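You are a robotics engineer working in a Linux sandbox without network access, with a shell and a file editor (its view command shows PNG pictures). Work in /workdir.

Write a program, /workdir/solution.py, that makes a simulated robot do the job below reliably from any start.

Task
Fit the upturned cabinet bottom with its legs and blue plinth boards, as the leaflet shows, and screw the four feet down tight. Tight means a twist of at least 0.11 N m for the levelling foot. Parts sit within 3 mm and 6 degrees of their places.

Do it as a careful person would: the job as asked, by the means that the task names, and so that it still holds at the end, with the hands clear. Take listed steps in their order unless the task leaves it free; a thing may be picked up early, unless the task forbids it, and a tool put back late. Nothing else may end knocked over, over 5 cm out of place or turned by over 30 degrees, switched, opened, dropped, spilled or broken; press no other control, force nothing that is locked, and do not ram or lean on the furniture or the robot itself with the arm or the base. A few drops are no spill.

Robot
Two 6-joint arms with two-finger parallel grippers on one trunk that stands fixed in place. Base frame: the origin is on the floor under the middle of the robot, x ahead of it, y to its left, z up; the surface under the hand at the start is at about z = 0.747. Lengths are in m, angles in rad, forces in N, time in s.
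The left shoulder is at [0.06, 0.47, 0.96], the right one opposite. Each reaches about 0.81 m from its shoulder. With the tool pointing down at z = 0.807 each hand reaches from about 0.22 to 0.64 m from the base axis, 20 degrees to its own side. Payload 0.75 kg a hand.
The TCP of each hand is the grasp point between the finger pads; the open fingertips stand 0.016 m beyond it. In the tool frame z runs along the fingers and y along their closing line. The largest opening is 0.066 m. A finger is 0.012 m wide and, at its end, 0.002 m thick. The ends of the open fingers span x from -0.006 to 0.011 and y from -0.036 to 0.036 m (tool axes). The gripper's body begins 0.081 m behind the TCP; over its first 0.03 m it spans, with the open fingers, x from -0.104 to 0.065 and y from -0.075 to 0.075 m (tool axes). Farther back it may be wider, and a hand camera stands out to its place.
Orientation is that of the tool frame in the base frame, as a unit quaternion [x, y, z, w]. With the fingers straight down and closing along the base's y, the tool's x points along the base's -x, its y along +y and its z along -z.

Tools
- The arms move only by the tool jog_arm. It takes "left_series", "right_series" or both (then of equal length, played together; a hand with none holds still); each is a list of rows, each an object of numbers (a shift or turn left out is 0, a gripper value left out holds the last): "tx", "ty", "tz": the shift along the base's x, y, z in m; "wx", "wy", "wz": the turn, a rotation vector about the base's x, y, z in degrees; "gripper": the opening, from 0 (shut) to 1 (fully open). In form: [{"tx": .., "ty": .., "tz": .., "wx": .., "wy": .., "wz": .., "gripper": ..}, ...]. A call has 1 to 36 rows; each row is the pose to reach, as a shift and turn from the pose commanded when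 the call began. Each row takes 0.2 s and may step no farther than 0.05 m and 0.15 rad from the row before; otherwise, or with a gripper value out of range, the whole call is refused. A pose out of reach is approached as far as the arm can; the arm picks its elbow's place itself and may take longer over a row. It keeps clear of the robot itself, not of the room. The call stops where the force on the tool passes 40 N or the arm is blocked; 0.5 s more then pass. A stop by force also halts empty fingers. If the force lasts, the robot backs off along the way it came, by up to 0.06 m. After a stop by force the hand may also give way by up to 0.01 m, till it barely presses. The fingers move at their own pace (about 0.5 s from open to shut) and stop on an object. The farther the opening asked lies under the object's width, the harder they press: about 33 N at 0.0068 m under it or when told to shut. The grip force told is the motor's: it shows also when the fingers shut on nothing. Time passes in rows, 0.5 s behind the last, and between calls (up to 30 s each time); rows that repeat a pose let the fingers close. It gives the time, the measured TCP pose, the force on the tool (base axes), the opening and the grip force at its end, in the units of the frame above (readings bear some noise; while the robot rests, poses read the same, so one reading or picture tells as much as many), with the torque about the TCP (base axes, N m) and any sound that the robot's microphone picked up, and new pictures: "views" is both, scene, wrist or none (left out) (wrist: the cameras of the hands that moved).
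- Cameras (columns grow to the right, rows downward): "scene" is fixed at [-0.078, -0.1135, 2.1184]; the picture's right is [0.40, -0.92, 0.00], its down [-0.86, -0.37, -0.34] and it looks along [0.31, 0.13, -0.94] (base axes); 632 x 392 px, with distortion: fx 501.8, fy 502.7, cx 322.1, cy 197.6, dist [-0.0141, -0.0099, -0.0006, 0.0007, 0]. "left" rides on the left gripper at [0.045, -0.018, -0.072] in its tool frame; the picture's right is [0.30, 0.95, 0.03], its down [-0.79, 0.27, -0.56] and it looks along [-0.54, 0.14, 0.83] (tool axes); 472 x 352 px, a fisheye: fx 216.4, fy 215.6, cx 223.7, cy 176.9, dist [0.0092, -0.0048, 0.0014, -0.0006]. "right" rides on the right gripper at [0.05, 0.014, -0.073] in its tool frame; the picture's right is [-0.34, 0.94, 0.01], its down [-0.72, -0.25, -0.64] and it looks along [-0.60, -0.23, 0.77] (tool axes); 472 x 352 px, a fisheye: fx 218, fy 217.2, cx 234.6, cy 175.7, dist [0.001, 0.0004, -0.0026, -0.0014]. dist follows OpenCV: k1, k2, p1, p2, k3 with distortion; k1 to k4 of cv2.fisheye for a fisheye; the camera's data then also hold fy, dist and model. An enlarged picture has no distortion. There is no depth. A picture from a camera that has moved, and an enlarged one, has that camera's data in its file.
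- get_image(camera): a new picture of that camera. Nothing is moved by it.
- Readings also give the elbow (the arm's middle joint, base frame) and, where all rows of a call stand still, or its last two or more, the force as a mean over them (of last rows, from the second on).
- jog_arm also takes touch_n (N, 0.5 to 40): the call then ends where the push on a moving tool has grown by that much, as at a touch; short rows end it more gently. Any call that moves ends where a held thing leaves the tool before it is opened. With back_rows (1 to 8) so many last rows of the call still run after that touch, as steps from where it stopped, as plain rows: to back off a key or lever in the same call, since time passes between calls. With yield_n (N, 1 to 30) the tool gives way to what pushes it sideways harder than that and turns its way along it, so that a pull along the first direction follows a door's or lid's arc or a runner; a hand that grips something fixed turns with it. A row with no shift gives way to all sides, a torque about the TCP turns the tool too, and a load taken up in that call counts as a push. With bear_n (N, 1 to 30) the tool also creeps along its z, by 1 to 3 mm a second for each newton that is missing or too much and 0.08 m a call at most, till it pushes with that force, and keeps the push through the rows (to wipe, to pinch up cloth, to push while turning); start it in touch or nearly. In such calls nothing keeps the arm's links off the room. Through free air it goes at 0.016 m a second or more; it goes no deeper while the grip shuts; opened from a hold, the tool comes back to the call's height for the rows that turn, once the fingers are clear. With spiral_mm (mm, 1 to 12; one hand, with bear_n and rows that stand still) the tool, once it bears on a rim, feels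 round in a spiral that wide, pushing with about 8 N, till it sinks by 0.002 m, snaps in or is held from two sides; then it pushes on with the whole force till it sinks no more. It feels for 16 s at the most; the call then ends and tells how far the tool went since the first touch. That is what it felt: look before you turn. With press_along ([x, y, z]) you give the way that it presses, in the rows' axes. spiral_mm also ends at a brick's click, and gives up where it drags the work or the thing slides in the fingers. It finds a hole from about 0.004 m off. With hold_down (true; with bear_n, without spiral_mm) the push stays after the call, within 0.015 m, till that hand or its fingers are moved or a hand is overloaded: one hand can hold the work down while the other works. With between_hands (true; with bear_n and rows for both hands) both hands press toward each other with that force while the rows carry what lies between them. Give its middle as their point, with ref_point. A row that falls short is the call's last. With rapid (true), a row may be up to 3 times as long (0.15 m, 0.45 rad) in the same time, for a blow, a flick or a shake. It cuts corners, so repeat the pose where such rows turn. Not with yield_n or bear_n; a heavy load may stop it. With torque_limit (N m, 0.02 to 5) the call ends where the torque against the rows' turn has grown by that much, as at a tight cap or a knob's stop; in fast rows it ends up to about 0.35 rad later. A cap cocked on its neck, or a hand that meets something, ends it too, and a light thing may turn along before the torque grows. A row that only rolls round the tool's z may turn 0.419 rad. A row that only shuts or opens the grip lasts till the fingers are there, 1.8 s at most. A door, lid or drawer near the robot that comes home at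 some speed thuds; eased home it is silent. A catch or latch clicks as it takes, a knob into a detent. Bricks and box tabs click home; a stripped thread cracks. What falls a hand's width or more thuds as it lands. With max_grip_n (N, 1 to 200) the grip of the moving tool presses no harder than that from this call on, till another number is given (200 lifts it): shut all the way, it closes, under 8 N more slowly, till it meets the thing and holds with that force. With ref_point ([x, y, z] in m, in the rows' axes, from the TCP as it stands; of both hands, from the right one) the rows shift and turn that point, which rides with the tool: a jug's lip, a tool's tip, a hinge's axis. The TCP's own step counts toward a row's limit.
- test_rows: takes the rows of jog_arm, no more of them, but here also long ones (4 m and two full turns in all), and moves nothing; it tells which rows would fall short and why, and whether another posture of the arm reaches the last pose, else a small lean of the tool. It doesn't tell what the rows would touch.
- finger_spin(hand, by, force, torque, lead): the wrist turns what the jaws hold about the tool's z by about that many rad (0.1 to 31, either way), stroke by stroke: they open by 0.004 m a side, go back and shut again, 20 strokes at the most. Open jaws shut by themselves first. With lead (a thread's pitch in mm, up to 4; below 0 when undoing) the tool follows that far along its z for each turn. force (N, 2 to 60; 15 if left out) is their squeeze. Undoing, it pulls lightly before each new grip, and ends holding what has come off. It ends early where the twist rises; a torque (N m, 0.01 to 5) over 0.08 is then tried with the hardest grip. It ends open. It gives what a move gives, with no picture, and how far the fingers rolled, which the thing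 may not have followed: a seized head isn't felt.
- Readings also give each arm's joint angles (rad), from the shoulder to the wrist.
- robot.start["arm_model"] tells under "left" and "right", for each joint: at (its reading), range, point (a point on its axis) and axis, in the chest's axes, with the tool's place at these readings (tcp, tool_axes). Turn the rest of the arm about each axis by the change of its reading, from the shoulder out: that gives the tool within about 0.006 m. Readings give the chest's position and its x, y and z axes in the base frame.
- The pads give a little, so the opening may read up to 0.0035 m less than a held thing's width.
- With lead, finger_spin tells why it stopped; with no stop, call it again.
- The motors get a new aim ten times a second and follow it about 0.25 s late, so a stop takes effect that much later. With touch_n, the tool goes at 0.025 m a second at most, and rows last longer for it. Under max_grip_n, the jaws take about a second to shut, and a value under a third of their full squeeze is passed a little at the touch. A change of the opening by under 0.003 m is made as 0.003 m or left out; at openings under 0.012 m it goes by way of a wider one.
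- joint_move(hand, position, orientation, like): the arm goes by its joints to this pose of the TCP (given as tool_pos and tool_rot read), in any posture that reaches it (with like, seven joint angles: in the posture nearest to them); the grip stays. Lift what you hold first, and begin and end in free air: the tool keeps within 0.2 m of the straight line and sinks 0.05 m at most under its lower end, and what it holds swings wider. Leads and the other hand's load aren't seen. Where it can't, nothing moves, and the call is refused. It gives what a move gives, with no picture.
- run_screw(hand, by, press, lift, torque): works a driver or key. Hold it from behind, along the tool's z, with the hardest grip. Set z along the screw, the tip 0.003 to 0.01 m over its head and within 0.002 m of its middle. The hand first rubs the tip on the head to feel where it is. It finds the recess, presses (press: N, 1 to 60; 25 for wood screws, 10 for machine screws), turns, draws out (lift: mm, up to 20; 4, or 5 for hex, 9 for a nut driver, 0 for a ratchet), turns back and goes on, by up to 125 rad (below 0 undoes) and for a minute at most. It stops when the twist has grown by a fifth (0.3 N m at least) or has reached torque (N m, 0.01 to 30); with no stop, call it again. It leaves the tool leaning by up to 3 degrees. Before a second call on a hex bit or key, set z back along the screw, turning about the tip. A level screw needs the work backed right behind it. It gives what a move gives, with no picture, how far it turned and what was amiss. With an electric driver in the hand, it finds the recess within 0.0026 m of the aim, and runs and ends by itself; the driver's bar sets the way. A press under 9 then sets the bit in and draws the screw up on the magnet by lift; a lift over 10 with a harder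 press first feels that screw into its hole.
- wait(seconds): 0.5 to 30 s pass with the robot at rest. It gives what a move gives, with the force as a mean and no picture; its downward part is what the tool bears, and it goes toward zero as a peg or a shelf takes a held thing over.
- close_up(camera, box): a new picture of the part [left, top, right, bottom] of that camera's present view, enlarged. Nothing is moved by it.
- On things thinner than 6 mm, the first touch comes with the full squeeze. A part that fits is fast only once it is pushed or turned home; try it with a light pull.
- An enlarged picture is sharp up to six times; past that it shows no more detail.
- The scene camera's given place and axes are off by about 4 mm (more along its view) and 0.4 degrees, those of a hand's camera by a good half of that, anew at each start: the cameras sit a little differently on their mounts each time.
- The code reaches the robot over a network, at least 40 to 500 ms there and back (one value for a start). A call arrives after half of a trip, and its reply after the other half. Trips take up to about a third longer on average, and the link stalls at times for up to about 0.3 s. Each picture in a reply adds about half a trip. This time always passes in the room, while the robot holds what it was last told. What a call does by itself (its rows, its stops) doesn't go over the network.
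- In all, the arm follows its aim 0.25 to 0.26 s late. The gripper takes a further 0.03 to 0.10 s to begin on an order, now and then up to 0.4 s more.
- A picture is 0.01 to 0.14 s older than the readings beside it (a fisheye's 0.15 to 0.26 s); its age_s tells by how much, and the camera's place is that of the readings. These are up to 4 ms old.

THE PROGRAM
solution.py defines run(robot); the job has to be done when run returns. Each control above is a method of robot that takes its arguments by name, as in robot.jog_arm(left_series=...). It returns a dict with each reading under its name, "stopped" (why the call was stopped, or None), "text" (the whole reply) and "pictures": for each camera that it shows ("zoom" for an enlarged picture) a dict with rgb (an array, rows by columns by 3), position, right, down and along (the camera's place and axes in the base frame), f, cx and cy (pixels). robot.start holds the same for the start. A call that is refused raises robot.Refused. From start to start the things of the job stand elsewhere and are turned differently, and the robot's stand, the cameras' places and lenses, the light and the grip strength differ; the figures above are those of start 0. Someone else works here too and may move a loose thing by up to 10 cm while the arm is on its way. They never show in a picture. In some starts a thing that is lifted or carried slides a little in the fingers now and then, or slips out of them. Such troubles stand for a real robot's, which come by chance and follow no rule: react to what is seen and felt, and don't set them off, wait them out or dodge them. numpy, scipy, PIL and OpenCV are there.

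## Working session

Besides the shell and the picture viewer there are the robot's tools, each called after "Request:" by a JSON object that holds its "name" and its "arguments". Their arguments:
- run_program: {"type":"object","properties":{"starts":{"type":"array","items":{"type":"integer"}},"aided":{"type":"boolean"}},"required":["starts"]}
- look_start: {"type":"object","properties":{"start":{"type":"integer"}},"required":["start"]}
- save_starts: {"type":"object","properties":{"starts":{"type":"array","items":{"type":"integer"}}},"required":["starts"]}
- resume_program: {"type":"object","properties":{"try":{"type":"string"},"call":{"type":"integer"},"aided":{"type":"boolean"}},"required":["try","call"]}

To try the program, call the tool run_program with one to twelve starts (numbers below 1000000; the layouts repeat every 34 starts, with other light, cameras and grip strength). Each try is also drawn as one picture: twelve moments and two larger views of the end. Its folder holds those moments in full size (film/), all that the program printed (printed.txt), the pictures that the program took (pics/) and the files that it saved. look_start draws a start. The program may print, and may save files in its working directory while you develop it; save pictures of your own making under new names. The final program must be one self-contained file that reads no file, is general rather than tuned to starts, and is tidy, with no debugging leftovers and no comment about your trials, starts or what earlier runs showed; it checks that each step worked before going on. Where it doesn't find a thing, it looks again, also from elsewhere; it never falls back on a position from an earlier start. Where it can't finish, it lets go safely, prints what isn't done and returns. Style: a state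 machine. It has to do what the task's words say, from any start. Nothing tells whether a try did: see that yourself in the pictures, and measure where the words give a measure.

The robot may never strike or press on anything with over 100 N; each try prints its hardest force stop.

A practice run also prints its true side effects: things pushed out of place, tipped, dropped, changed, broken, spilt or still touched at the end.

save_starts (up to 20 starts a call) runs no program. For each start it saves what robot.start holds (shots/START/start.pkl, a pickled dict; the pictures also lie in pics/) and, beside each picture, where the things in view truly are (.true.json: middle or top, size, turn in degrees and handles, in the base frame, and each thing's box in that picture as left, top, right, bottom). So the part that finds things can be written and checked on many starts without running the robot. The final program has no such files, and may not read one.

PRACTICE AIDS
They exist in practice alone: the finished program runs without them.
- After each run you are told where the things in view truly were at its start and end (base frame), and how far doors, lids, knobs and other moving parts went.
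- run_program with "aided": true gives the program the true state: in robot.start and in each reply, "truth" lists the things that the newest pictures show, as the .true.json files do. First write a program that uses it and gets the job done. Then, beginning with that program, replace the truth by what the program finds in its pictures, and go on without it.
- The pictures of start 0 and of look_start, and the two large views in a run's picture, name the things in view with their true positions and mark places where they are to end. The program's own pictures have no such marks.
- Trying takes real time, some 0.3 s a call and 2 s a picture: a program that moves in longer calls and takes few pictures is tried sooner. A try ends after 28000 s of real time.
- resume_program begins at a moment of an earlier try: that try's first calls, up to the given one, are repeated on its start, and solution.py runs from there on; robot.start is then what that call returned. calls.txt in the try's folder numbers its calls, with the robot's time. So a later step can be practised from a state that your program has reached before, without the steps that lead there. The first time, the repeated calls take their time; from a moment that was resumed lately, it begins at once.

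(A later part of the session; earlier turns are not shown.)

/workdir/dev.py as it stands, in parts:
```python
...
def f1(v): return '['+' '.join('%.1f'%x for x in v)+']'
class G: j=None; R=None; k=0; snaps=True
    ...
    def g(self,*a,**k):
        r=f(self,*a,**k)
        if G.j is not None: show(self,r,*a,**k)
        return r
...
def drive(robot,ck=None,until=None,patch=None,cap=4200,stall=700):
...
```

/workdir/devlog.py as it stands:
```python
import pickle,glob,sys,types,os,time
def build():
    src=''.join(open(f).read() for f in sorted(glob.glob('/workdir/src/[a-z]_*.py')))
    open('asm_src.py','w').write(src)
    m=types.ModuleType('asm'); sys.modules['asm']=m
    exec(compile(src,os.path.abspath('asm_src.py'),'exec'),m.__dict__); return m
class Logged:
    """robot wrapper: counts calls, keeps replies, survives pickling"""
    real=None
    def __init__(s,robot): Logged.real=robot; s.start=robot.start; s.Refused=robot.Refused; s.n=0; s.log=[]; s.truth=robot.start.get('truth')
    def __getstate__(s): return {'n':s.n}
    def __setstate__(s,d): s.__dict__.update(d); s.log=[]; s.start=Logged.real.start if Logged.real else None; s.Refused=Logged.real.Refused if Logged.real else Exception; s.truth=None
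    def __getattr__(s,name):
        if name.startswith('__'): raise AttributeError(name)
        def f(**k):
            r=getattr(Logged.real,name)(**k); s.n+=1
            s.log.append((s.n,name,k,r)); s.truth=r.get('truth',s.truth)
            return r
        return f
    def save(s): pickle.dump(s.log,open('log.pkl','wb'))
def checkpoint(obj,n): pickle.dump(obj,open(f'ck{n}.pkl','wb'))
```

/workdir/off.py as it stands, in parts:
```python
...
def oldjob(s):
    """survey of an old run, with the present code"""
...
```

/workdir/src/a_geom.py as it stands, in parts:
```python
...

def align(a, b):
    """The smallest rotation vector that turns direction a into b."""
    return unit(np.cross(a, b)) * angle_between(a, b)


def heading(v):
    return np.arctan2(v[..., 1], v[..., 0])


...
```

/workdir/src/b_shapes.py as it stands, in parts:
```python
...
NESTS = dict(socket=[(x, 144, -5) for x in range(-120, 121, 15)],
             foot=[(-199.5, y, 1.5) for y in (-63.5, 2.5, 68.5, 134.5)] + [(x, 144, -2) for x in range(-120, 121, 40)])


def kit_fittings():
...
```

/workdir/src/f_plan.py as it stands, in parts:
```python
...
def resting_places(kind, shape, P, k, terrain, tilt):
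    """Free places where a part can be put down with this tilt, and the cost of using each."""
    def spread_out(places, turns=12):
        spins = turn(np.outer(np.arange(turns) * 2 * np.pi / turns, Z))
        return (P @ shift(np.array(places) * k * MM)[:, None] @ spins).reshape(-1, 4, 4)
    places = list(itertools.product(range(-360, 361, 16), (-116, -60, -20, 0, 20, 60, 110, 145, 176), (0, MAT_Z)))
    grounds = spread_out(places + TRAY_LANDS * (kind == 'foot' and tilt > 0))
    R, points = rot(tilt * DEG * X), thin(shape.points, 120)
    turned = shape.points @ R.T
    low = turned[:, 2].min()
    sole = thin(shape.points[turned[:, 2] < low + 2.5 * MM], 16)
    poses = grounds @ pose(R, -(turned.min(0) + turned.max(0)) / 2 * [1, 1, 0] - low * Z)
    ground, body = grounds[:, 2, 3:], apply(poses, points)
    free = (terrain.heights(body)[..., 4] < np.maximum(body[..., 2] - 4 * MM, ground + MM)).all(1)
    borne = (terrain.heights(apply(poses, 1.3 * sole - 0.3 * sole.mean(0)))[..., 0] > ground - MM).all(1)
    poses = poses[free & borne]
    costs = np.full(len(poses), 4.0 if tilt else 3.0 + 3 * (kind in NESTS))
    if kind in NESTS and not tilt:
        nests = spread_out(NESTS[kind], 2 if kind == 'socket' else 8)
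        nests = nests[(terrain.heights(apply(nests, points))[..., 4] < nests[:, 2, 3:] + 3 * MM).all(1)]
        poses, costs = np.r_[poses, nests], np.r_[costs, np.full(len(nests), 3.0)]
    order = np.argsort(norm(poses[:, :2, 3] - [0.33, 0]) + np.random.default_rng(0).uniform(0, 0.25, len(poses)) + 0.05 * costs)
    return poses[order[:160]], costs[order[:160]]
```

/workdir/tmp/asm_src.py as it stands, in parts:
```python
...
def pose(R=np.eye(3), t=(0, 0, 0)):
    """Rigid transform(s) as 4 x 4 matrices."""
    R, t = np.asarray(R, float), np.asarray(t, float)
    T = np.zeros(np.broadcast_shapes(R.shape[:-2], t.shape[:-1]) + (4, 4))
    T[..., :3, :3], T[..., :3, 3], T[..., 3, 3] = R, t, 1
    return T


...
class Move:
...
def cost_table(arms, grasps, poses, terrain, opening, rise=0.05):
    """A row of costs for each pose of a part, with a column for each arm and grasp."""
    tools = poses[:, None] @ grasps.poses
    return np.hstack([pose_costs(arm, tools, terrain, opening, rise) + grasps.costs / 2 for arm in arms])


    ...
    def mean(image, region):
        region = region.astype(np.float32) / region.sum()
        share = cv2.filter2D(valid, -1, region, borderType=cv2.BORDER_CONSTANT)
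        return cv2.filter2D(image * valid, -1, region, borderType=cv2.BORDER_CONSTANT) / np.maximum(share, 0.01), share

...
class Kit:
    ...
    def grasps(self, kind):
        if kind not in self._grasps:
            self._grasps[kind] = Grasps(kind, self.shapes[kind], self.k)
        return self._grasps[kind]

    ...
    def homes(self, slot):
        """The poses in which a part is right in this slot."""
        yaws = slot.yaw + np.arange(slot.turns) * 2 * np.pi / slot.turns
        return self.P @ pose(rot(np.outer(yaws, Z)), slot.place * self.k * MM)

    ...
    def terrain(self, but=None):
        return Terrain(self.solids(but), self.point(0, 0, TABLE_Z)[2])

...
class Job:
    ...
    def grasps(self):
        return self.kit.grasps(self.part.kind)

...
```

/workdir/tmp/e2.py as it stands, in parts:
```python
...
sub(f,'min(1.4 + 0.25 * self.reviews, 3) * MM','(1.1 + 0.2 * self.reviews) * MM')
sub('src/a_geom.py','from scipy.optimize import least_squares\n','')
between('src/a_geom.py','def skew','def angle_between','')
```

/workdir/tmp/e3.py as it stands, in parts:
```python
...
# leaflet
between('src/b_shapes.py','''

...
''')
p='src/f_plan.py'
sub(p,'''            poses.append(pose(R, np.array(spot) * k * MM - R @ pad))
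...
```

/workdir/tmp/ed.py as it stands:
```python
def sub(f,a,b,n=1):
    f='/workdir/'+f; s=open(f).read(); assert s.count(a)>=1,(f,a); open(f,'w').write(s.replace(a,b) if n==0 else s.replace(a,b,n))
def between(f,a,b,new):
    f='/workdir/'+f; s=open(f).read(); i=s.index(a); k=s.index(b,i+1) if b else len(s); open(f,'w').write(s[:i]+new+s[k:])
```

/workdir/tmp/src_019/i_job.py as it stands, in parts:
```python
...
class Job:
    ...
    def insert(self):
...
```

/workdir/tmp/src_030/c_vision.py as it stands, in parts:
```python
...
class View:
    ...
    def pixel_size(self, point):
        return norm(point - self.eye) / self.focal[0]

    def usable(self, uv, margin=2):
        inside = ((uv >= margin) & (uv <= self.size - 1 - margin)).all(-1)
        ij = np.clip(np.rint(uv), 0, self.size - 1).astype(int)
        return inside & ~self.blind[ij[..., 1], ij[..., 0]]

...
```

```bash
cd /workdir && cat src/c_vision.py; cat dev.py off.py
```

```text
# ---------------------------------------------------------------- pictures and model fitting

class View:
    """A picture with its camera. T is the camera's pose; blind masks what is of no use."""

    def __init__(self, picture):
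        self.rgb = picture['rgb']
        u, _, vt = np.linalg.svd(np.array([picture['right'], picture['down'], picture['along']], float).T)
        self.T = pose(u @ vt, picture['position'])
        self.focal = np.array([picture['f'], picture.get('fy', picture['f'])], float)
        self.centre = np.array([picture['cx'], picture['cy']], float)
        self.fisheye = picture.get('model') == 'fisheye'
        self.dist = picture.get('dist')
        self.size = np.array(self.rgb.shape[1::-1])
        self.tone = cv2.GaussianBlur(self.rgb.astype(np.float32), (0, 0), 0.7)
        self.blind = np.zeros(self.rgb.shape[:2], bool)
        self.riders = Solids()

    @property
    def eye(self):
        return self.T[:3, 3]

    @property
    def fingers(self):
        return self.riders.moved(self.T)

    def shade(self, riders):
        """Notes the solids that ride with the camera, and the rim of a fisheye's picture."""
        self.riders = riders
        if self.fisheye:
            v, u = np.indices(self.blind.shape)
            self.blind = np.hypot(u - self.size[0] / 2, v - self.size[1] / 2) > 222

    def hidden_by(self, solids):
        """The mask of the pixels that these solids cover."""
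        uv = np.stack(np.indices(self.size[::-1] // 4)[::-1], -1) * 4 + 1.5
        mask = solids.hide(self.eye, self.eye + self.rays(uv.reshape(-1, 2))).reshape(uv.shape[:2])
        return cv2.resize(mask.astype(np.float32), tuple(self.size)) > 0.25

    def _distort(self, xy):
        if self.dist is None:
            return xy
        r2 = (xy ** 2).sum(-1, keepdims=True)
        if self.fisheye:
            return xy * np.polyval(np.r_[self.dist[::-1], 1], r2)
        k1, k2, p1, p2, k3 = self.dist
        r2 = np.minimum(r2, 1.5)
        swapped = xy[..., ::-1]
        return (xy * np.polyval([k3, k2, k1, 1], r2) + 2 * xy * swapped * [p1, p2]
                + (r2 + 2 * xy ** 2) * [p2, p1])

    def project(self, points):
        p = (points - self.eye) @ self.T[:3, :3]
        if self.fisheye:
            r = norm(p[..., :2]) + 1e-12
            xy = p[..., :2] * (np.minimum(np.arctan2(r, p[..., 2]), 1.7) / r)[..., None]
        else:
            xy = p[..., :2] / np.maximum(p[..., 2:], 1e-4)
        return self.centre + self.focal * self._distort(xy)

    def rays(self, uv):
        seen = (np.asarray(uv, float) - self.centre) / self.focal
        xy = seen
        for _ in range(6):
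            xy = xy + seen - self._distort(xy)
        r = norm(xy)[..., None] + 1e-12
        d = (xy * np.sin(r) / r, np.cos(r)) if self.fisheye else (xy, np.ones_like(r))
        return unit(np.concatenate(d, -1)) @ self.T[:3, :3].T

    def on_level(self, uv, z):
        d = self.rays(uv)
        return self.eye + d * ((z - self.eye[2]) / np.minimum(d[..., 2], -1e-3))[..., None]

    def pixel_size(self, point):
        return norm(point - self.eye) / self.focal[0]

    def usable(self, uv, margin=2):
        inside = ((uv >= margin) & (uv <= self.size - 1 - margin)).all(-1)
        ij = np.clip(np.rint(uv), 0, self.size - 1).astype(int)
        return inside & ~self.blind[ij[..., 1], ij[..., 0]]

    def cells(self, uv):
        """Rows and columns in a map of the picture that has a border of one cell."""
        ij = (np.clip(np.rint(uv), -1, self.size) + 1).astype(int)
        return ij[..., 1], ij[..., 0]

    def sample(self, image, uv):
        grid = uv.reshape(len(uv), -1, 2).astype(np.float32)
        found = cv2.remap(image, grid, None, cv2.INTER_LINEAR, borderMode=cv2.BORDER_REPLICATE)
        return found.reshape(uv.shape[:-1] + image.shape[2:])


def seen_edges(shape, T, eye, others=Solids()):
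    """Indices of the edge points that face the eye and that nothing hides."""
    e = shape.edges
    sight = unit(at(inv(T), eye) - e[:, :3])
    a, b = (sight * e[:, 6:9]).sum(1), (sight * e[:, 9:12]).sum(1)
    across = abs((sight * e[:, 3:6]).sum(1)) < 0.97
    index = np.flatnonzero(across & np.where(e[:, 12] > 0, a * b < 0, np.maximum(a, b) > 0.05))
    lifted = apply(T, e[index, :3] + 0.3 * MM * (e[index, 6:9] + e[index, 9:12]))
    return index[~(shape.solids.moved(T) + others).hide(eye, lifted)]


def seen_faces(shape, T, eye, others=Solids()):
    f = shape.faces
    index = np.flatnonzero((unit(at(inv(T), eye) - f[:, :3]) * f[:, 3:6]).sum(1) > 0.2)
    lifted = apply(T, f[index, :3] + 0.3 * MM * f[index, 3:6])
    return index[~(shape.solids.moved(T) + others).hide(eye, lifted)]


def edge_lines(view, edges, T):
    """World points, pixels and unit tangents in the picture of edge rows."""
    points = apply(T, edges[..., :3])
    uv = view.project(points)
    ahead = view.project(points + 1e-4 * edges[..., 3:6] @ np.swapaxes(T[..., :3, :3], -1, -2))
    return points, uv, unit(ahead - uv)


def nearest_edges(view, uv, tangent, reach):
    """How far along its normal each point has an edge of the picture, and how clear that is."""
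    normal = tangent[:, ::-1] * [-1, 1]
    count = int(np.ceil(reach)) + 2
    steps = np.arange(-count, count + 1)
    grid = (uv[:, None, None] + normal[:, None, None] * steps[:, None, None]
            + tangent[:, None, None] * np.array([-3, -1.5, 0, 1.5, 3])[:, None])
    tones = view.sample(view.tone, grid)
    across = norm((tones[:, 2:] - tones[:, :-2]).mean(2))
    along = norm(tones[:, 1:-1, 3] - tones[:, 1:-1, 1]) * 2 / 3
    contrast = (np.maximum(across - along, 0) / (tones[:, 1:-1].mean((2, 3)) + 20))[:, 1:-1]
    clear = contrast ** 2 / (contrast ** 2 + 0.06 ** 2)
    left, mid, right = across[:, :-2], across[:, 1:-1], across[:, 2:]
    offset = steps[2:-2] + np.clip((right - left) / (2 * np.maximum(2 * mid - left - right, 1e-6)), -0.5, 0.5)
    clear = clear * (mid >= left) * (mid > right)
    best = (clear * (1 + contrast) * np.exp(-(offset / reach) ** 2)).argmax(1)[:, None]
    return normal, np.take_along_axis(offset, best, 1)[:, 0], np.take_along_axis(clear, best, 1)[:, 0]


class Fit:
    """A fitted pose with the share of its edges that the pictures bear out."""

    def __init__(self, T, score=0.0, count=0, information=np.zeros((6, 6))):
        self.T, self.score, self.count, self.information = T, score, count, information

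    def noise(self):
        return np.linalg.inv(self.information + 100 * np.eye(6)) / 2 + covariance(0.1 * MM, 3e-4)


def refine(shape, T, views, spread, others=Solids(), reaches=(6, 4, 3, 2, 1.5, 1.5), prior=None):
    """Gauss-Newton fit of a shape's edges; spread is the prior pose's covariance about its middle."""
    prior = T if prior is None else prior
    stiffness = np.linalg.inv(spread)
    middle = shape.middle
    score, count, H = 0.0, 0, stiffness
    for step, reach in enumerate(reaches):
        if step % 3 == 0:
            seen = [shape.edges[seen_edges(shape, T, v.eye, others + v.fingers)] for v in views]
        pivot = at(T, middle)
        rows = []
        for view, edges in zip(views, seen):
            points, uv, tangent = edge_lines(view, edges, T)
            ok = view.usable(uv)
            if ok.sum() < 3:
                continue
            points, uv = points[ok], uv[ok]
            normal, offset, clear = nearest_edges(view, uv, tangent[ok], reach)
            slope = ((view.project(points[:, None] + 1e-5 * np.eye(3)) - uv[:, None]) * normal[:, None]).sum(2) / 1e-5
            rows.append(np.c_[slope, np.cross(points - pivot, slope), offset, clear])
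        if not rows:
            return Fit(T)
        rows = np.vstack(rows)
        J, offset, clear = rows[:, :6], rows[:, 6], rows[:, 7]
        pull = stiffness @ gap(T, prior, pivot)
        delta = np.zeros(6)
        for width in (reach / 2, reach / 3, reach / 3):
            weight = clear / (1 + ((offset - J @ delta) / width) ** 2) ** 2 / (1 + width ** 2) / 4
            H = J.T @ (J * weight[:, None]) + stiffness
            delta = np.linalg.solve(H, J.T @ (weight * offset) + pull)
        T = nudge(T, delta, pivot)
        score, count = np.mean(clear * np.exp(-0.5 * (offset - J @ delta) ** 2)), len(rows)
    return Fit(T, score, count, H - stiffness)


def edge_maps(view, tolerance):
    """For eight directions: how clear an edge running that way is near each pixel."""
    cache = view.__dict__.setdefault('maps', {})
    if tolerance not in cache:
        gx, gy = (cv2.Sobel(np.log(view.tone + 20), cv2.CV_32F, i, 1 - i, scale=0.25) for i in (1, 0))
        xx, xy, yy = (cv2.GaussianBlur((a * b).sum(2), (0, 0), 1.0) for a, b in ((gx, gx), (gx, gy), (gy, gy)))
        power = np.hypot(xx - yy, 2 * xy)
        direction = np.arctan2(2 * xy, xx - yy) / 2 + np.pi / 2
        clear = power / (power + 0.07 ** 2)
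        kernel = cv2.getStructuringElement(cv2.MORPH_ELLIPSE, (2 * tolerance + 1,) * 2)
        maps = []
        for i in range(8):
            fit = (clear * np.exp(-(wrap(direction - i * np.pi / 8, np.pi) / 0.35) ** 2)).astype(np.float32)
            fit = cv2.GaussianBlur(cv2.dilate(fit, kernel), (0, 0), 0.3 + tolerance / 2)
            maps.append(np.where(view.blind, np.float32(0.25), fit))
        cache[tolerance] = np.pad(np.stack(maps, -1), ((1, 1), (1, 1), (0, 0)), constant_values=0.25)
    return cache[tolerance]


def edge_votes(view, edges, poses, tolerance):
    """For each pose: the response of the edge maps under each edge point, and its cell."""
    _, uv, tangent = edge_lines(view, edges, poses)
    cells = view.cells(uv)
    return edge_maps(view, tolerance)[cells + (np.rint(heading(tangent) * 8 / np.pi).astype(int) % 8,)], cells


def thin(rows, count, exactly=False):
    return rows[np.linspace(0, len(rows) - 1, count if exactly else min(count, len(rows))).astype(int)]


def search(shape, T, views, spread, others=Solids(), tries=4000, keep=6):
    """The best fit of a shape among poses scattered round T."""
    rng = np.random.default_rng(0)
    root = np.linalg.cholesky(spread)
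    pivot = at(T, shape.middle)
    seen = [thin(shape.edges[seen_edges(shape, T, v.eye, others + v.fingers)], 90) for v in views]
    used = [(v, e) for v, e in zip(views, seen) if len(e) > 3]
    if not used:
        return Fit(T)
    steps = rng.normal(size=(tries, 6))
    for tolerance, scatter in ((5, 0.25), (3, 0.1), (2, 0)):
        poses = nudge(T, steps @ root.T, pivot)
        votes = np.concatenate([sum(edge_votes(v, e, poses[i:i + 4000], tolerance)[0].sum(1) for v, e in used)
                                for i in range(0, len(poses), 4000)]) / sum(len(e) for _, e in used)
        order = np.argsort(0.004 * (steps ** 2).sum(1) - votes)
        if scatter:
            steps = np.repeat(steps[order[:60]], 25, 0)
            steps = steps + scatter * rng.normal(size=steps.shape)
    marks = thin(shape.edges[:, :3], 12)
    starts, shown = [T], []
    for candidate in poses[order[:400]]:
        uv = views[0].project(apply(candidate, marks))
        if len(starts) <= keep and all(norm(uv - other).mean() > 3 for other in shown):
            starts.append(candidate)
            shown.append(uv)
    fits = [refine(shape, start, views, spread, others, prior=T) for start in starts]
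    return max(fits, key=lambda f: f.score - 0.004 * norm(np.linalg.solve(root, gap(T, f.T, pivot))) ** 2)
import sys; sys.path.insert(0,'/workdir')
import devlog,pickle,time,traceback
asm=devlog.build(); globals().update({k:v for k,v in asm.__dict__.items() if not k.startswith('__')})
from PIL import Image
np.set_printoptions(precision=2,suppress=True,linewidth=200)
exec(open('/workdir/dv.py').read().split('np.set_printoptions')[1].split('\n',1)[1])
U=np.array([1e3]*3+[57.3]*3)
def _slim(v):
    d=dict(v.__dict__); d.pop('maps',None); d.pop('tone',None); d.pop('paints',None); return d
def _fat(v,d):
    v.__dict__.update(d); v.tone=cv2.GaussianBlur(v.rgb.astype(np.float32),(0,0),0.7)
View.__getstate__=_slim; View.__setstate__=_fat
# ---- tracing
LOG=[]
def say(*a):
    LOG.append(' '.join(str(x) for x in a)); open('trace.txt','a').write(LOG[-1]+'\n')
def f1(v): return '['+' '.join('%.1f'%x for x in v)+']'
class G: j=None; R=None; k=0; snaps=True
_search=asm.search
def search_(shape,T,views,spread,others=Solids(),*a,**k):
    f=_search(shape,T,views,spread,others,*a,**k); j=G.j
    if j is None: return f
    name=next((n for n,s in j.kit.shapes.items() if s is shape),'work'); piv=at(T,shape.middle) if name!='work' else j.arm.T[:3,3]
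    say('     see',name,'%.2f'%f.score,f.count,f1(gap(T,f.T,piv)*U),'#%d'%G.R.n); G.k+=1
    if G.snaps and name!='panel': Image.fromarray(overlay(views[-1],[(shape,f.T,(0,255,0) if name=='work' else (255,0,0))],z=2,others=others)).save('s%03d_%d_%s.jpg'%(G.R.n,G.k,name),quality=80)
    return f
asm.search=search_
def wrap_(cls,name,show):
    f=getattr(cls,name)
    def g(self,*a,**k):
        r=f(self,*a,**k)
        if G.j is not None: show(self,r,*a,**k)
        return r
    g.__name__=name; setattr(cls,name,g)
def extra(r): return ' | '.join(l for l in r['text'].split('\n') if not l.startswith(('left_','right_','chest','truth','clock','stops so far')) and 'joints allow' not in l)[:250]
def _jog(a,r,*x,**k):
    if r['stopped'] or extra(r): say('     !! #%d'%G.R.n,extra(r)[:150])
wrap_(Arm,'jog',_jog)
wrap_(Arm,'grip',lambda a,r,w,**k:say('    grip %.1f -> %.1f'%(w*1e3,a.width*1e3),'F',f1(a.force),f1(gap(G.j.part.T@G.j.move.grasp,a.T)*U) if w==0 and a.held is None else ''))
def _off(j,goal): return f1(np.kron(np.eye(2),j.kit.P[:3,:3].T)@j.offset(goal)*U)
wrap_(Job,'hover',lambda j,r,goal,h,tries=0:say('    hover %.1f'%(h*1e3),_off(j,goal),'F',f1(j.arm.force),'#%d'%G.R.n))
wrap_(Job,'sight_opening',lambda j,r,v:say('    opening',f1(np.kron(np.eye(2),j.kit.P[:3,:3].T)@gap(j.move.goal,r,at(j.move.goal,j.leads.mean(0)))*U)))
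wrap_(Job,'press',lambda j,r,goal,force,step,stop=0:say('    press %.0f to %.1f'%(force,stop*1e3),_off(j,goal),'F',f1(j.arm.force),'load %.1f #%d'%(j.arm.load,G.R.n)))
wrap_(Arm,'wind',lambda a,r,poses,*x,**k:say('    wind %d rows, turned before %.0f'%(len(poses),G.j.slot.turned/DEG),'left',f1(gap(poses[-1],a.T)*U),'F',f1(a.force),'M',a.torque,'w%.1f'%(a.width*1e3),'h %.1f'%(G.j.offset(G.j.move.goal)[2]*1e3)))
wrap_(Arm,'gauge',lambda a,r:say('    gauge',a.side,r,f1(gap(a.told_mount,a.calibration.mount)*U)))
wrap_(Job,'centre',lambda j,r:say('    centred',_off(j,j.move.goal),'F',f1(j.arm.force)))
def _find(s,r,w):
    tr=[t for t in (G.R.truth or []) if t['name'] in KIND]; o=[]
    for p in r:
        c=s.kit.middle(p); o.append('%s %.1f (%d,%d,%d) t%.0f'%(p.kind,p.evidence,*(c*1e3),np.arccos(min(1,p.T[2,2]))/DEG))
    say('    found',{k:v for k,v in w.items() if v},'; '.join(o))
wrap_(Scout,'find',_find)
def true_offsets(j,truth):
    if not truth: return ''
    kit=j.kit; got={}
    for t in truth:
        kind=KIND.get(t['name'])
        if not kind: continue
        c=np.array(t['centre']); mid=lambda s:at(kit.homes(s)[0],kit.shapes[kind].middle)
        s=min((s for s in kit.slots if s.kind==kind),key=lambda s:norm(mid(s)-c))
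        if norm(mid(s)-c)<0.04: got[s]=(at(inv(kit.P),mid(s)),at(inv(kit.P),c),t['tilt'])
    ref=[v for s,v in got.items() if s.kind=='socket']
    if len(ref)<3: return 'few sockets'
    a=np.array([v[0] for v in ref]); b=np.array([v[1] for v in ref]); A=(a-a.mean(0))@[1,1j,0]; B=(b-b.mean(0))@[1,1j,0]; w=(B*A.conj()).sum()/(abs(A)**2).sum()
    o=[]
    for s in kit.slots:
        if s in got and s.kind not in('socket','leg'):
            m,c,t=got[s]; d=((c-b.mean(0))@[1,1j,0])/w-(m-a.mean(0))@[1,1j,0]
            o.append('%s%s(%.1f,%.1f,%.1f)%s'%(''.join(x[0] for x in s.name.split()[:-1]),s.name.split()[-1][0].upper(),d.real*1e3,d.imag*1e3,((c-b.mean(0))-(m-a.mean(0)))[2]*1e3,'t%d'%t if t else ''))
    return ' '.join(o)
def drive(robot,ck=None,until=None,patch=None,cap=4200,stall=700):
    t0=time.time()
    if ck:
        devlog.Logged.real=robot; R,j,name=pickle.load(open('/workdir/runs/'+ck,'rb')); state=getattr(j,name,None)
    else:
        R=devlog.Logged(robot); j=Job(R); state=j.gauge
    for k in('reviews','faults'): j.__dict__.setdefault(k,0)
    G.j,G.R=j,R; counts={}; mark=(-1,0)
    if patch: state=patch(j) or state
    try:
        while state:
            name=state.__name__; counts[name]=counts.get(name,0)+1
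            if name in('choose','enter','inspect','review'): pickle.dump((R,j,name),open('ck%d.pkl'%R.n,'wb'))
            info=''
            if name=='approach':
                m=j.move; lean=lambda T:np.arccos(min(1,-(T@m.grasp)[2,2]))/DEG
                info='%s %s cost %.1f final %s lean %.0f/%.0f at %s'%(j.slot.name,m.arm.side,m.cost,m.final,lean(j.part.T),lean(m.goal),f1(j.kit.middle(j.part)*1e3))
            say('%s #%d t=%.0f real=%.0f'%(name.upper(),R.n,j.arm.clock,time.time()-t0),info)
            if until and until(j,name): break
            nd=sum(s.done for s in j.kit.slots)
            if nd!=mark[0]: mark=(nd,time.time())
            if time.time()-t0>cap or time.time()-mark[1]>stall*(1+(nd>11)): print('DEV ABORT',name,R.n); break
            state=state()
            if name=='review' or (name=='verify' and j.slot.kind=='foot'): say('    TRUE',true_offsets(j,R.truth))
            if name=='verify': say('    misfit',f1(j.kit.misfit(j.slot,j.part.T)*U),j.slot.done)
    except Exception: traceback.print_exc(file=sys.stdout)
    print(sum(s.done for s in j.kit.slots),'done; reviews',j.reviews,'real %.0f'%(time.time()-t0),true_offsets(j,R.truth) if j.reviews else '')
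    R.save(); return j
def oldpatch(j):
    old=j.kit; kit=j.kit=Kit(); kit.settle(old.P,old.k); kit.loose=old.loose
    for a,b in zip(kit.slots,old.slots):
        a.done=b.done
        if b is j.slot: j.slot=a
    for a in j.arms.values():
        a.told_mount=a.calibration.mount; a.aim=a.chain.angles(a.reading)
    j.arm.jog(np.zeros((1,6)))
    return j.enter

def watch(robot,kinds=('leg','long','short','foot','socket')):
    """after each jog: note true changes of the fitted parts"""
    last={}
    def show(a,r,*x,**k):
        tr=robot.get_image(camera=a.side).get('truth') or []; j=G.j; o=[]
        for t in tr:
            kind=KIND.get(t['name'])
            if kind not in kinds: continue
            c=np.array(t['centre']); s=min((s for s in j.kit.slots if s.kind==kind),key=lambda s:norm((at(j.kit.homes(s)[0],j.kit.shapes[kind].middle)-c)[:2]))
            if norm((at(j.kit.homes(s)[0],j.kit.shapes[kind].middle)-c))>0.03: continue
            nm=''.join(w[0] for w in s.name.split()[:-1])+kind[:2].upper()
            v=(*np.rint(c*1e3).astype(int),int(t['yaw']%90) if kind!='foot' else 0,t['tilt'])
            if last.get(nm)!=v: o.append('%s %d,%d,%d y%d t%d'%(nm,*v))
            last[nm]=v
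        if o: say('      TRUE #%d'%G.R.n,'; '.join(o))
    wrap_(Arm,'jog',show)
import sys,os; sys.path.insert(0,'/workdir'); os.chdir('/workdir/tmp')
from dev import *
def openrun(run,ck):
    R,j,name=pickle.load(open('/workdir/runs/%s/ck%d.pkl'%(run,ck),'rb')); return j
_logs={}
def log(run):
    if run not in _logs: _logs[run]={n:(name,k,r) for n,name,k,r in pickle.load(open('/workdir/runs/%s/log.pkl'%run,'rb'))}
    return _logs[run]
def views_at(j,run,n):
    L=log(run); ns=[n]
    while L[ns[0]-1][0]!='jog_arm': ns.insert(0,ns[0]-1)
    a=j.arm=j.arms[L[n][1]['camera']]; a._absorb(L[ns[0]-1][2])
    vs=[a._view(list(L[i][2]['pictures'].values())[0]) for i in ns]
    return vs
import re,glob
def cks(run): return sorted(int(re.findall(r'ck(\d+)',f)[0]) for f in glob.glob('/workdir/runs/%s/ck*.pkl'%run))
def at_call(run,n):
    j=openrun(run,max(c for c in cks(run) if c<=n)); return j,views_at(j,run,n)
def oldjob(s):
    """survey of an old run, with the present code"""
    d=sorted(glob.glob('/workdir/runs/01[789]_start%d/job.pkl'%s))[-1]; old=load(d)
    class Fake: start=load('/workdir/shots/%d/start.pkl'%(s%34))
    j=Job(Fake); j.kit.settle(old.kit.P,old.kit.k); j.views=old.views; j.surveys=9; j.sightings=old.sightings
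    for k,a in j.arms.items():
        c=old.arms[k].calibration; a.calibration.mount,a.calibration.state,a.calibration.spread=c.mount,c.state,c.spread
    c=d.replace('job','loose2')
    if os.path.exists(c) and not os.environ.get('FRESH'): j.kit.loose,j.kit.leaflet=load(c)
    else: j.kit.leaflet=find_leaflet(j.kit,j.views); j.scan(j.views); pickle.dump((j.kit.loose,j.kit.leaflet),open(c,'wb'))
    for p in j.kit.loose: p.inspected=True
    return j
```

```bash
cd /workdir && cat tmp/dd.sh tmp/pl2.py tmp/q7.py tmp/q8.py tmp/ed.py sm.py; ls tmp | head -80; ls; ls runs 2>/dev/null | tail
```

```text
cd /workdir; export OMP_NUM_THREADS=1; (python tmp/$1.py 0 2 > tmp/o0.txt 2>&1 &  python tmp/$1.py 1 2 > tmp/o1.txt 2>&1; wait); cat tmp/o0.txt tmp/o1.txt
import sys; sys.path.insert(0,'/workdir')
from off import *
cv2.setNumThreads(1)
S=list(map(int,os.environ.get('S','0 1 2 13 14 21 22 24 29 31 49 51 54 64').split()))
for st_ in S[int(sys.argv[1])::int(sys.argv[2])]:
    j=oldjob(st_); kit=j.kit
    t0=time.time(); line=''
    for s in kit.slots:
        st=j.choose()
        if st.__name__=='approach':
            m=j.move
            if m.cost>9 or j.part.T[2,2]<.95: line+=' %s%s%.1f%s'%(s.kind[:2],m.arm.side[0].upper(),m.cost,'' if m.final else '*')+('(t%.0f)'%(np.arccos(j.part.T[2,2])/DEG) if j.part.T[2,2]<.95 else '')
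            kit.loose.remove(j.part)
        else:
            line+=' %s-NONE'%s.name; arms=list(j.arms.values()); g=kit.grasps(s.kind)
            for p in [p for p in kit.loose if p.kind==s.kind]:
                t=kit.terrain(p); a=cost_table(arms,g,p.T[None],t,g.opening); e=j.slot_costs(cost_table(arms,g,kit.homes(s),t,g.width+9*MM,s.rise*MM))
                line+='[%s t%.0f ev%.1f start %d/%.1f end %d/%.1f]'%(f1(at(inv(kit.P),kit.middle(p))/kit.k/MM),np.arccos(min(1,p.T[2,2]))/DEG,p.evidence,np.isfinite(a).sum(),a.min(),np.isfinite(e).sum(),e.min())
        s.done=True
    print(st_,'%.0fs'%(time.time()-t0),line,flush=True)
import sys; sys.path.insert(0,'/workdir')
from off import *
from tr import things
ims=[]
for s in map(int,sys.argv[2:]):
    j=oldjob(s); kit=j.kit
    for t in things(s%34):
        if t.get('tilt',0)>12 and KIND.get(t['name']) in sys.argv[1].split(','):
            c=np.array(t['centre']); kind=KIND[t['name']]
            ps=[p for p in kit.loose if norm(kit.middle(p)-c)<0.04]
            print(s,kind,t['tilt'],f1(at(inv(kit.P),c)/kit.k/MM),[(p.kind,'%.1f t%.0f'%(p.evidence,np.arccos(p.T[2,2])/DEG),f1((kit.middle(p)-c)*1e3)) for p in ps])
            vs=sorted([v for v in j.views if v.usable(v.project(c),10) and not v.fingers.hide(v.eye,c[None])[0]],key=lambda v:norm(v.eye-c))[:2]
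            for v in (vs+vs+j.views)[:2]:
                im=overlay(v,[(kit.shapes[p.kind],p.T) for p in ps] if v is vs[-1] else [],z=2 if kind=='long' else 4,g=.8,crop=(c,160)).copy(); cv2.putText(im,str(s),(3,15),0,.6,(255,255,0),2); ims.append(im)
sheet(ims,4)
import sys; sys.path.insert(0,'/workdir')
from off import *
for s,kind,xy in ((22,'leg',(-127,-139)),(64,'leg',(-133,-126)),(14,'leg',(-261,-186)),(31,'leg',(-274,-187)),(24,'foot',(-303,-181)),(51,'foot',(-283,-162)),(64,'foot',(-294,-216))):
    j=oldjob(s); kit=j.kit; p=min((p for p in kit.loose if p.kind==kind),key=lambda p:norm(kit.middle(p)-kit.point(*xy)))
    order=['socket','leg','long','short','foot']; kit.loose=[q for q in kit.loose if q is p or order.index(q.kind)>order.index(kind)]
    g=kit.grasps(kind); t=kit.terrain(p); tools=p.T@g.poses; lean=np.arccos(np.clip(-tools[:,2,2],-1,1))/DEG
    pts,needs=hand_points(g.opening); cl=t.clearance(apply(tools,pts))-needs; room=cl.min(1)
    print(s,kind,f1(kit.middle(p)*1e3),'axis',p.T[:3,2],'panel yaw %.0f'%(heading(kit.P[:3,0])/DEG),'low %.1f'%((apply(p.T,kit.shapes[kind].points)[:,2].min()-kit.point(0,0,TABLE_Z)[2])*1e3),[(q.kind,f1(at(inv(kit.P),kit.middle(q))/kit.k/MM)) for q in kit.loose if q is not p and norm(kit.middle(q)-kit.middle(p))<0.13])
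    for a in j.arms.values():
        sl=a.slack(tools); ok=(sl>0)&(lean<80)&(abs(tools[:,2,1])<.8)
        if not ok.any(): print('  ',a.side,'out of reach %.0f'%(sl[lean<80].max()*1e3)); continue
        for i in sorted(np.flatnonzero(ok),key=lambda i:-room[i])[:2]: print('  ',a.side,ok.sum(),'room %.1f lean %.0f roll %.0f slack %.0f pt'%(room[i]*1e3,lean[i],np.arcsin(tools[i,2,1])/DEG,sl[i]*1e3),f1(pts[cl[i].argmin()]*1e3),'at',f1(at(inv(kit.P)@tools[i],pts[cl[i].argmin()])/kit.k/MM))
def sub(f,a,b,n=1):
    f='/workdir/'+f; s=open(f).read(); assert s.count(a)>=1,(f,a); open(f,'w').write(s.replace(a,b) if n==0 else s.replace(a,b,n))
def between(f,a,b,new):
    f='/workdir/'+f; s=open(f).read(); i=s.index(a); k=s.index(b,i+1) if b else len(s); open(f,'w').write(s[:i]+new+s[k:])
import sys,glob,re
C=dict(APPROACH='a',GRASP='g',CARRY='c',ENTER='E',BACK_OUT='B',SEAT='S',SCREW='w',SET_DOWN='D',VERIFY='V',INSPECT='I',SURVEY='Y',STOW='T',SLIPPED='!',REVIEW='R',CENTRE='',SHOVE='H',TIP='X')
for p in sys.argv[1:]:
  for d in sorted(glob.glob('/workdir/runs/%s*'%p)):
    out=[];cur=None
    for l in open(d+'/trace.txt'):
        w=l.split()
        if w[0]=='APPROACH':
            m=re.match(r'APPROACH #(\d+) t=\d+ real=\d+ (.*) (left|right) cost \S+ final (\w+) lean (\d+)/(\d+)',l)
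            name=''.join(x[0] for x in m[2].split()[:-1])+m[2].split()[-1][0].upper()
            if name!=cur: cur=name; out.append(' %s#%s:'%(name,m[1]))
            out.append('l' if m[3]=='left' else 'r')
        elif w[0] in C: out.append(C[w[0]])
        elif 'force on the tool' in l: out.append('F')
        elif 'reach' in l: out.append('^')
        elif '!!' in l and 'torque' not in l: out.append('?')
    s=''.join(out)
    s=re.sub(r'((l|r)gw)\1+',lambda m:'(%sw%d)'%(m[2],len(m[0])//3),s).replace('gcESV','.')
    print(d.split('/')[-1],s)
D23.pkl
_all.py
a1.py
a2.py
a3.py
asm_src.py
c1.py
cal15.pkl
cal15b.pkl
cal25.pkl
cal25b.pkl
cal8.pkl
cal8b.pkl
d1.py
d2.py
dd.sh
e1.py
e2.py
e3.py
e9.py
ed.py
f1.py
f2.py
f3.py
g1.py
g17.png
g2.py
g20.png
g3.py
g30.png
inst.pkl
j1.py
jogs23.pkl
k1.py
k2.py
lint.py
m.png
m1.py
m2.py
m3.py
m4.py
m5.py
o0.txt
o1.txt
p1.py
p2.py
p2b.py
p3.py
p4.py
p5.py
p6.py
p7.py
panels.pkl
pl1.py
pl2.py
pnp.pkl
q1.py
q10.py
q2.py
q3.py
q4.py
q5.py
q6.py
q7.py
q8.py
q9.py
r1.py
r2.py
r3.py
s0.png
s1.png
s1.py
s2.py
s3.py
shape0.py
src_019
src_028
src_030
v1.py
w1.py
__pycache__
camlib.py
dev.py
devarm.py
devlib.py
devlog.py
dv.py
ex.py
lg.py
off.py
pics
runs
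sh.py
shots
sm.py
solution.py
src
start0
tmp
tr.py
027_start3
027_start4
027_start5
027_start7
028_start3
028_start4
028_start5
028_start7
029_start7
030_start7
```

```bash
cd /workdir && cat > tmp/e4.py <<'EOF'
from ed import *
sub('src/b_shapes.py',"""for x in range(-120, 121, 40)])
""","""for x in range(-120, 121, 40)])
TRAY_LANDS = [(-199.5, y, -2) for y in (-30.5, 35.5, 101.5)]
""")
between('src/a_geom.py','def align(','def heading(','')
between('src/c_vision.py','    def pixel_size(','    def usable(','')
EOF
cd tmp && python e4.py && cd .. && grep -n "align\|pixel_size" src/*.py dev.py dv.py off.py; python tmp/lint.py | head -20; time bash tmp/dd.sh pl2 | sort -n
```

```text
undefined x in top
undefined y in top
unused p in fused
unused count in rows_of
unused p in drum
unused tangent in drum
unused before in drum
unused after in drum
unused last in follow
unused thick in hand_points
unused z0 in hand_points
unused z1 in hand_points
unused ys in hand_points
unused points in pose_costs
unused needs in pose_costs
unused tools in cost_table
unused which in find_panel
unused spread in find_panel
unused rounds in polish
unused tilts in find
0 10s  soL0.6(t24) near right leg-NONE
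1 29s  far long board-NONE[[286.3 53.4 19.3] t0 ev6.8 start 63/0.3 end 10/4.0][[379.8 10.5 20.9] t1 ev5.0 start 21/1.3 end 10/4.0] shR11.0*
2 26s  near right leg-NONE loL9.9* loL2.2(t44)
13 23s  loL9.9 foR2.2(t42)
14 27s  leR17.4*(t88)
21 8s  soL0.6(t27)
22 24s  leR11.1 loL16.9* foR5.9(t44)
24 24s  near long board-NONE foR19.6*(t116)
29 9s  loR13.5* foR4.3(t44)
31 14s  leR23.2*(t90) near long board-NONE
49 15s  leL14.7*(t122) loL6.1(t47)
51 33s  foR8.6*(t45)
54 22s  soL7.4*(t88)
64 42s  leR11.3* foR34.9*(t176)
real	7m22.710s
user	13m15.331s
sys	0m19.524s
```

```bash
cd /workdir && cat > tmp/q11.py <<'EOF'
import sys; sys.path.insert(0,'/workdir')
from off import *
for st in map(int,sys.argv[1:]):
    j=oldjob(st); kit=j.kit
    for s in kit.slots[:8]: s.done=True
    kit.loose=[p for p in kit.loose if p.kind not in('socket','leg')]
    s=j.slot=kit.slots[8]; arms=list(j.arms.values()); g=kit.grasps('long')
    print(st,'panel',f1(kit.P[:3,3]*1e3),heading(kit.P[:3,0])/DEG)
    p=[p for p in kit.loose if p.kind=='long'][0]; t=kit.terrain(p)
    e=cost_table(arms,g,kit.homes(s),t,g.width+9*MM,s.rise*MM)[0]
    n=len(g.poses)
    def d(i): G_=g.poses[i%n]; return '%s x%.0f lean%.0f side%.0f'%('LR'[i//n],G_[0,3]*1e3,np.arctan2(G_[0,2],-G_[2,2])/DEG,G_[1,1])
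    print('ends',[(d(i),round(e[i],1)) for i in np.argsort(e)[:10] if np.isfinite(e[i])])
    a=cost_table(arms,g,p.T[None],t,g.opening)[0]
    print('starts',[(d(i),round(a[i],1)) for i in np.argsort(a)[:4] if np.isfinite(a[i])])
    stops,tolls=j.stops(p,t,False); b=cost_table(arms,g,stops,t,g.opening)
    print(len(stops),'stops')
    for T,r in zip(stops,b): print(f1(at(inv(kit.P),T[:3,3])/kit.k/MM),'%.0f'%((heading(T[:3,0])-heading(kit.P[:3,0]))/DEG),'%.1f %.1f'%((r+a).min(),(r+e).min()))
EOF
python tmp/q11.py 1 22 | head -70
```

```text
1 panel [586.0 70.3 770.7] 60.15381770734798
ends [('R x-111 lean30 side-1', np.float64(4.0)), ('R x-106 lean38 side1', np.float64(4.3)), ('R x-105 lean30 side1', np.float64(4.4)), ('R x-111 lean38 side-1', np.float64(4.5)), ('R x-107 lean45 side1', np.float64(5.0)), ('R x-112 lean45 side-1', np.float64(5.1)), ('R x-108 lean52 side1', np.float64(5.8)), ('R x-112 lean52 side-1', np.float64(5.9)), ('R x-112 lean60 side-1', np.float64(6.8)), ('R x-109 lean60 side1', np.float64(6.8))]
starts [('L x1 lean15 side1', np.float64(0.3)), ('L x-19 lean15 side1', np.float64(0.4)), ('L x-24 lean7 side-1', np.float64(0.4)), ('L x-38 lean7 side1', np.float64(0.5))]
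12 stops
[-163.4 -20.0 -16.0] 90 inf inf
[163.4 0.0 -16.0] -90 1.2 inf
[188.6 -20.0 -16.0] 90 inf inf
[230.1 9.7 -16.0] -60 1.3 inf
[172.6 -20.0 -16.0] 90 inf inf
[214.1 10.3 -16.0] -120 1.8 inf
[233.9 10.3 -16.0] -240 inf inf
[179.4 0.0 -16.0] -90 1.3 inf
[214.1 9.7 -16.0] -60 1.3 inf
[217.9 10.3 -16.0] -240 inf inf
[249.9 10.3 -16.0] -240 inf inf
[214.1 30.3 -16.0] -120 1.2 inf
22 panel [523.5 135.8 766.7] 76.68064373761192
ends [('R x-106 lean45 side-1', np.float64(5.2)), ('R x-102 lean45 side1', np.float64(5.5)), ('R x-103 lean52 side1', np.float64(5.8)), ('L x106 lean-38 side1', np.float64(6.2)), ('L x106 lean-45 side1', np.float64(6.4)), ('L x102 lean-45 side-1', np.float64(6.5)), ('R x-103 lean60 side1', np.float64(6.8)), ('L x106 lean-52 side1', np.float64(6.9)), ('L x103 lean-52 side-1', np.float64(7.0)), ('R x-106 lean52 side-1', np.float64(7.8))]
starts [('L x3 lean0 side1', np.float64(0.0)), ('L x4 lean-7 side1', np.float64(0.1)), ('L x2 lean7 side1', np.float64(0.1)), ('L x22 lean0 side1', np.float64(0.1))]
12 stops
[-163.4 -20.0 -16.0] 90 3.4 10.6
[188.6 -20.0 -16.0] 90 0.8 inf
[201.9 -30.3 -16.0] 60 0.2 12.1
[230.1 9.7 -16.0] -60 0.0 inf
[172.6 -20.0 -16.0] 90 0.8 inf
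[179.4 -0.0 -16.0] -90 0.0 inf
[163.4 0.0 -16.0] -90 0.0 inf
[249.9 10.3 -16.0] -240 0.6 10.6
[233.9 10.3 -16.0] -240 0.4 10.6
[214.1 9.7 -16.0] -60 0.0 inf
[214.1 30.3 -16.0] -120 0.0 inf
[217.9 10.3 -16.0] -240 0.2 10.6
```

View /workdir/shots/1/pics/000_scene.png

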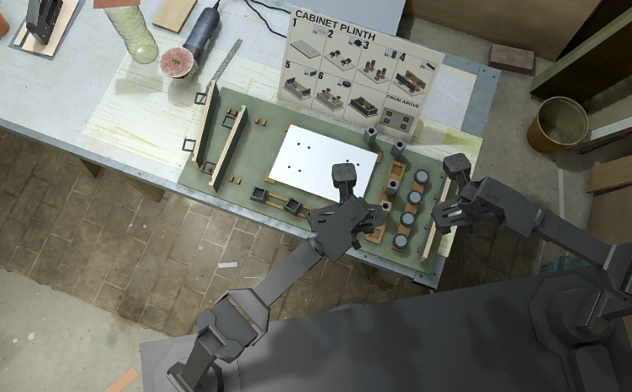

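```bash
cd /workdir && cat > tmp/e4.py <<'EOF'
from ed import *
sub('src/f_plan.py',"""    poses = grounds @ pose(R, -(turned.min(0) + turned.max(0)) / 2 * [1, 1, 0] - low * Z)
""","""    poses = grounds @ pose(R, -R @ sole.mean(0) * [1, 1, 0] - low * Z)
""")
EOF
cd tmp && python e4.py && cd .. && python tmp/q11.py 1 | grep -v "inf inf" | head -70
```

```text
1 panel [586.0 70.3 770.7] 60.15381770734798
ends [('R x-111 lean30 side-1', np.float64(4.0)), ('R x-106 lean38 side1', np.float64(4.3)), ('R x-105 lean30 side1', np.float64(4.4)), ('R x-111 lean38 side-1', np.float64(4.5)), ('R x-107 lean45 side1', np.float64(5.0)), ('R x-112 lean45 side-1', np.float64(5.1)), ('R x-108 lean52 side1', np.float64(5.8)), ('R x-112 lean52 side-1', np.float64(5.9)), ('R x-112 lean60 side-1', np.float64(6.8)), ('R x-109 lean60 side1', np.float64(6.8))]
starts [('L x1 lean15 side1', np.float64(0.3)), ('L x-19 lean15 side1', np.float64(0.4)), ('L x-24 lean7 side-1', np.float64(0.4)), ('L x-38 lean7 side1', np.float64(0.5))]
117 stops
[-200.9 176.5 -16.0] -180 0.6 inf
[-151.1 175.5 -16.0] 0 0.6 inf
[-199.1 175.5 -16.0] 0 0.8 inf
[-119.1 175.5 -16.0] 0 0.6 inf
[-136.9 176.5 -16.0] -180 0.6 inf
[-184.9 176.5 -16.0] -180 0.6 inf
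[-103.1 175.5 -16.0] 0 0.6 9.8
[-135.1 175.5 -16.0] 0 0.6 inf
[8.9 175.5 -16.0] 0 0.6 8.1
[-152.9 176.5 -16.0] -180 0.6 inf
[-24.9 176.5 -16.0] -180 0.6 inf
[23.1 176.5 -16.0] -180 0.6 inf
[-168.9 176.5 -16.0] -180 0.6 inf
[-39.1 175.5 -16.0] 0 0.6 8.1
[-120.9 176.5 -16.0] -180 0.6 inf
[-183.1 175.5 -16.0] 0 0.6 inf
[-72.9 176.5 -16.0] -180 0.6 inf
[40.9 175.5 -16.0] 0 0.6 8.1
[-167.1 175.5 -16.0] 0 0.6 inf
[-87.1 175.5 -16.0] 0 0.6 8.5
[24.9 175.5 -16.0] 0 0.6 8.1
[-88.9 176.5 -16.0] -180 0.6 inf
[7.1 176.5 -16.0] -180 0.6 inf
[-40.9 176.5 -16.0] -180 0.6 inf
[-71.1 175.5 -16.0] 0 0.6 8.1
[-151.1 -116.5 -16.0] 0 inf 7.9
[56.9 109.5 -16.0] 0 0.6 8.2
[-183.1 -116.5 -16.0] 0 inf 7.9
[-104.9 176.5 -16.0] -180 0.6 inf
[55.1 176.5 -16.0] -180 0.6 inf
[152.9 175.5 -16.0] 0 0.6 inf
[-135.1 -116.5 -16.0] 0 inf 7.9
[136.9 175.5 -16.0] 0 0.6 13.4
[-55.1 175.5 -16.0] 0 0.6 8.1
[-56.9 176.5 -16.0] -180 0.6 inf
[71.1 176.5 -16.0] -180 0.6 inf
[39.1 176.5 -16.0] -180 0.6 inf
[-8.9 176.5 -16.0] -180 0.6 inf
[88.9 175.5 -16.0] 0 0.6 8.9
[-23.1 175.5 -16.0] 0 0.6 8.1
[-7.1 175.5 -16.0] 0 0.6 8.1
[200.9 175.5 -16.0] 0 0.6 inf
[104.9 175.5 -16.0] 0 0.6 10.0
[24.9 -116.5 -16.0] 0 inf 10.1
[-55.1 -116.5 -16.0] 0 inf 7.9
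[120.9 175.5 -16.0] 0 0.6 12.1
[-119.1 -116.5 -16.0] 0 inf 7.9
[8.9 -116.5 -16.0] 0 inf 9.1
[-71.1 -116.5 -16.0] 0 inf 7.9
[23.1 110.5 -16.0] -180 0.6 inf
[-39.1 -116.5 -16.0] 0 inf 7.9
[-23.1 -116.5 -16.0] 0 inf 8.0
[87.1 176.5 -16.0] -180 0.6 inf
[184.9 175.5 -16.0] 0 0.6 inf
[215.1 19.4 -16.0] -120 1.4 inf
[56.9 -116.5 -16.0] 0 inf 13.6
[-103.1 -116.5 -16.0] 0 inf 8.1
[103.1 176.5 -16.0] -180 0.6 inf
[56.9 175.5 -16.0] 0 0.6 8.1
[40.9 -116.5 -16.0] 0 inf 11.7
[-167.1 -116.5 -16.0] 0 inf 7.9
[119.1 176.5 -16.0] -180 0.6 inf
[72.9 175.5 -16.0] 0 0.6 8.6
[135.1 176.5 -16.0] -180 0.6 inf
[183.1 176.5 -16.0] -180 0.6 inf
[-7.1 -116.5 -16.0] 0 inf 8.6
```

```bash
cd /workdir && cat > solution.py <<'EOF'
import sys; sys.path.insert(0,'/workdir')
from dev import *
def run(robot):
    drive(robot,cap=5400,stall=1000)
EOF
```

```text
(no output)
```

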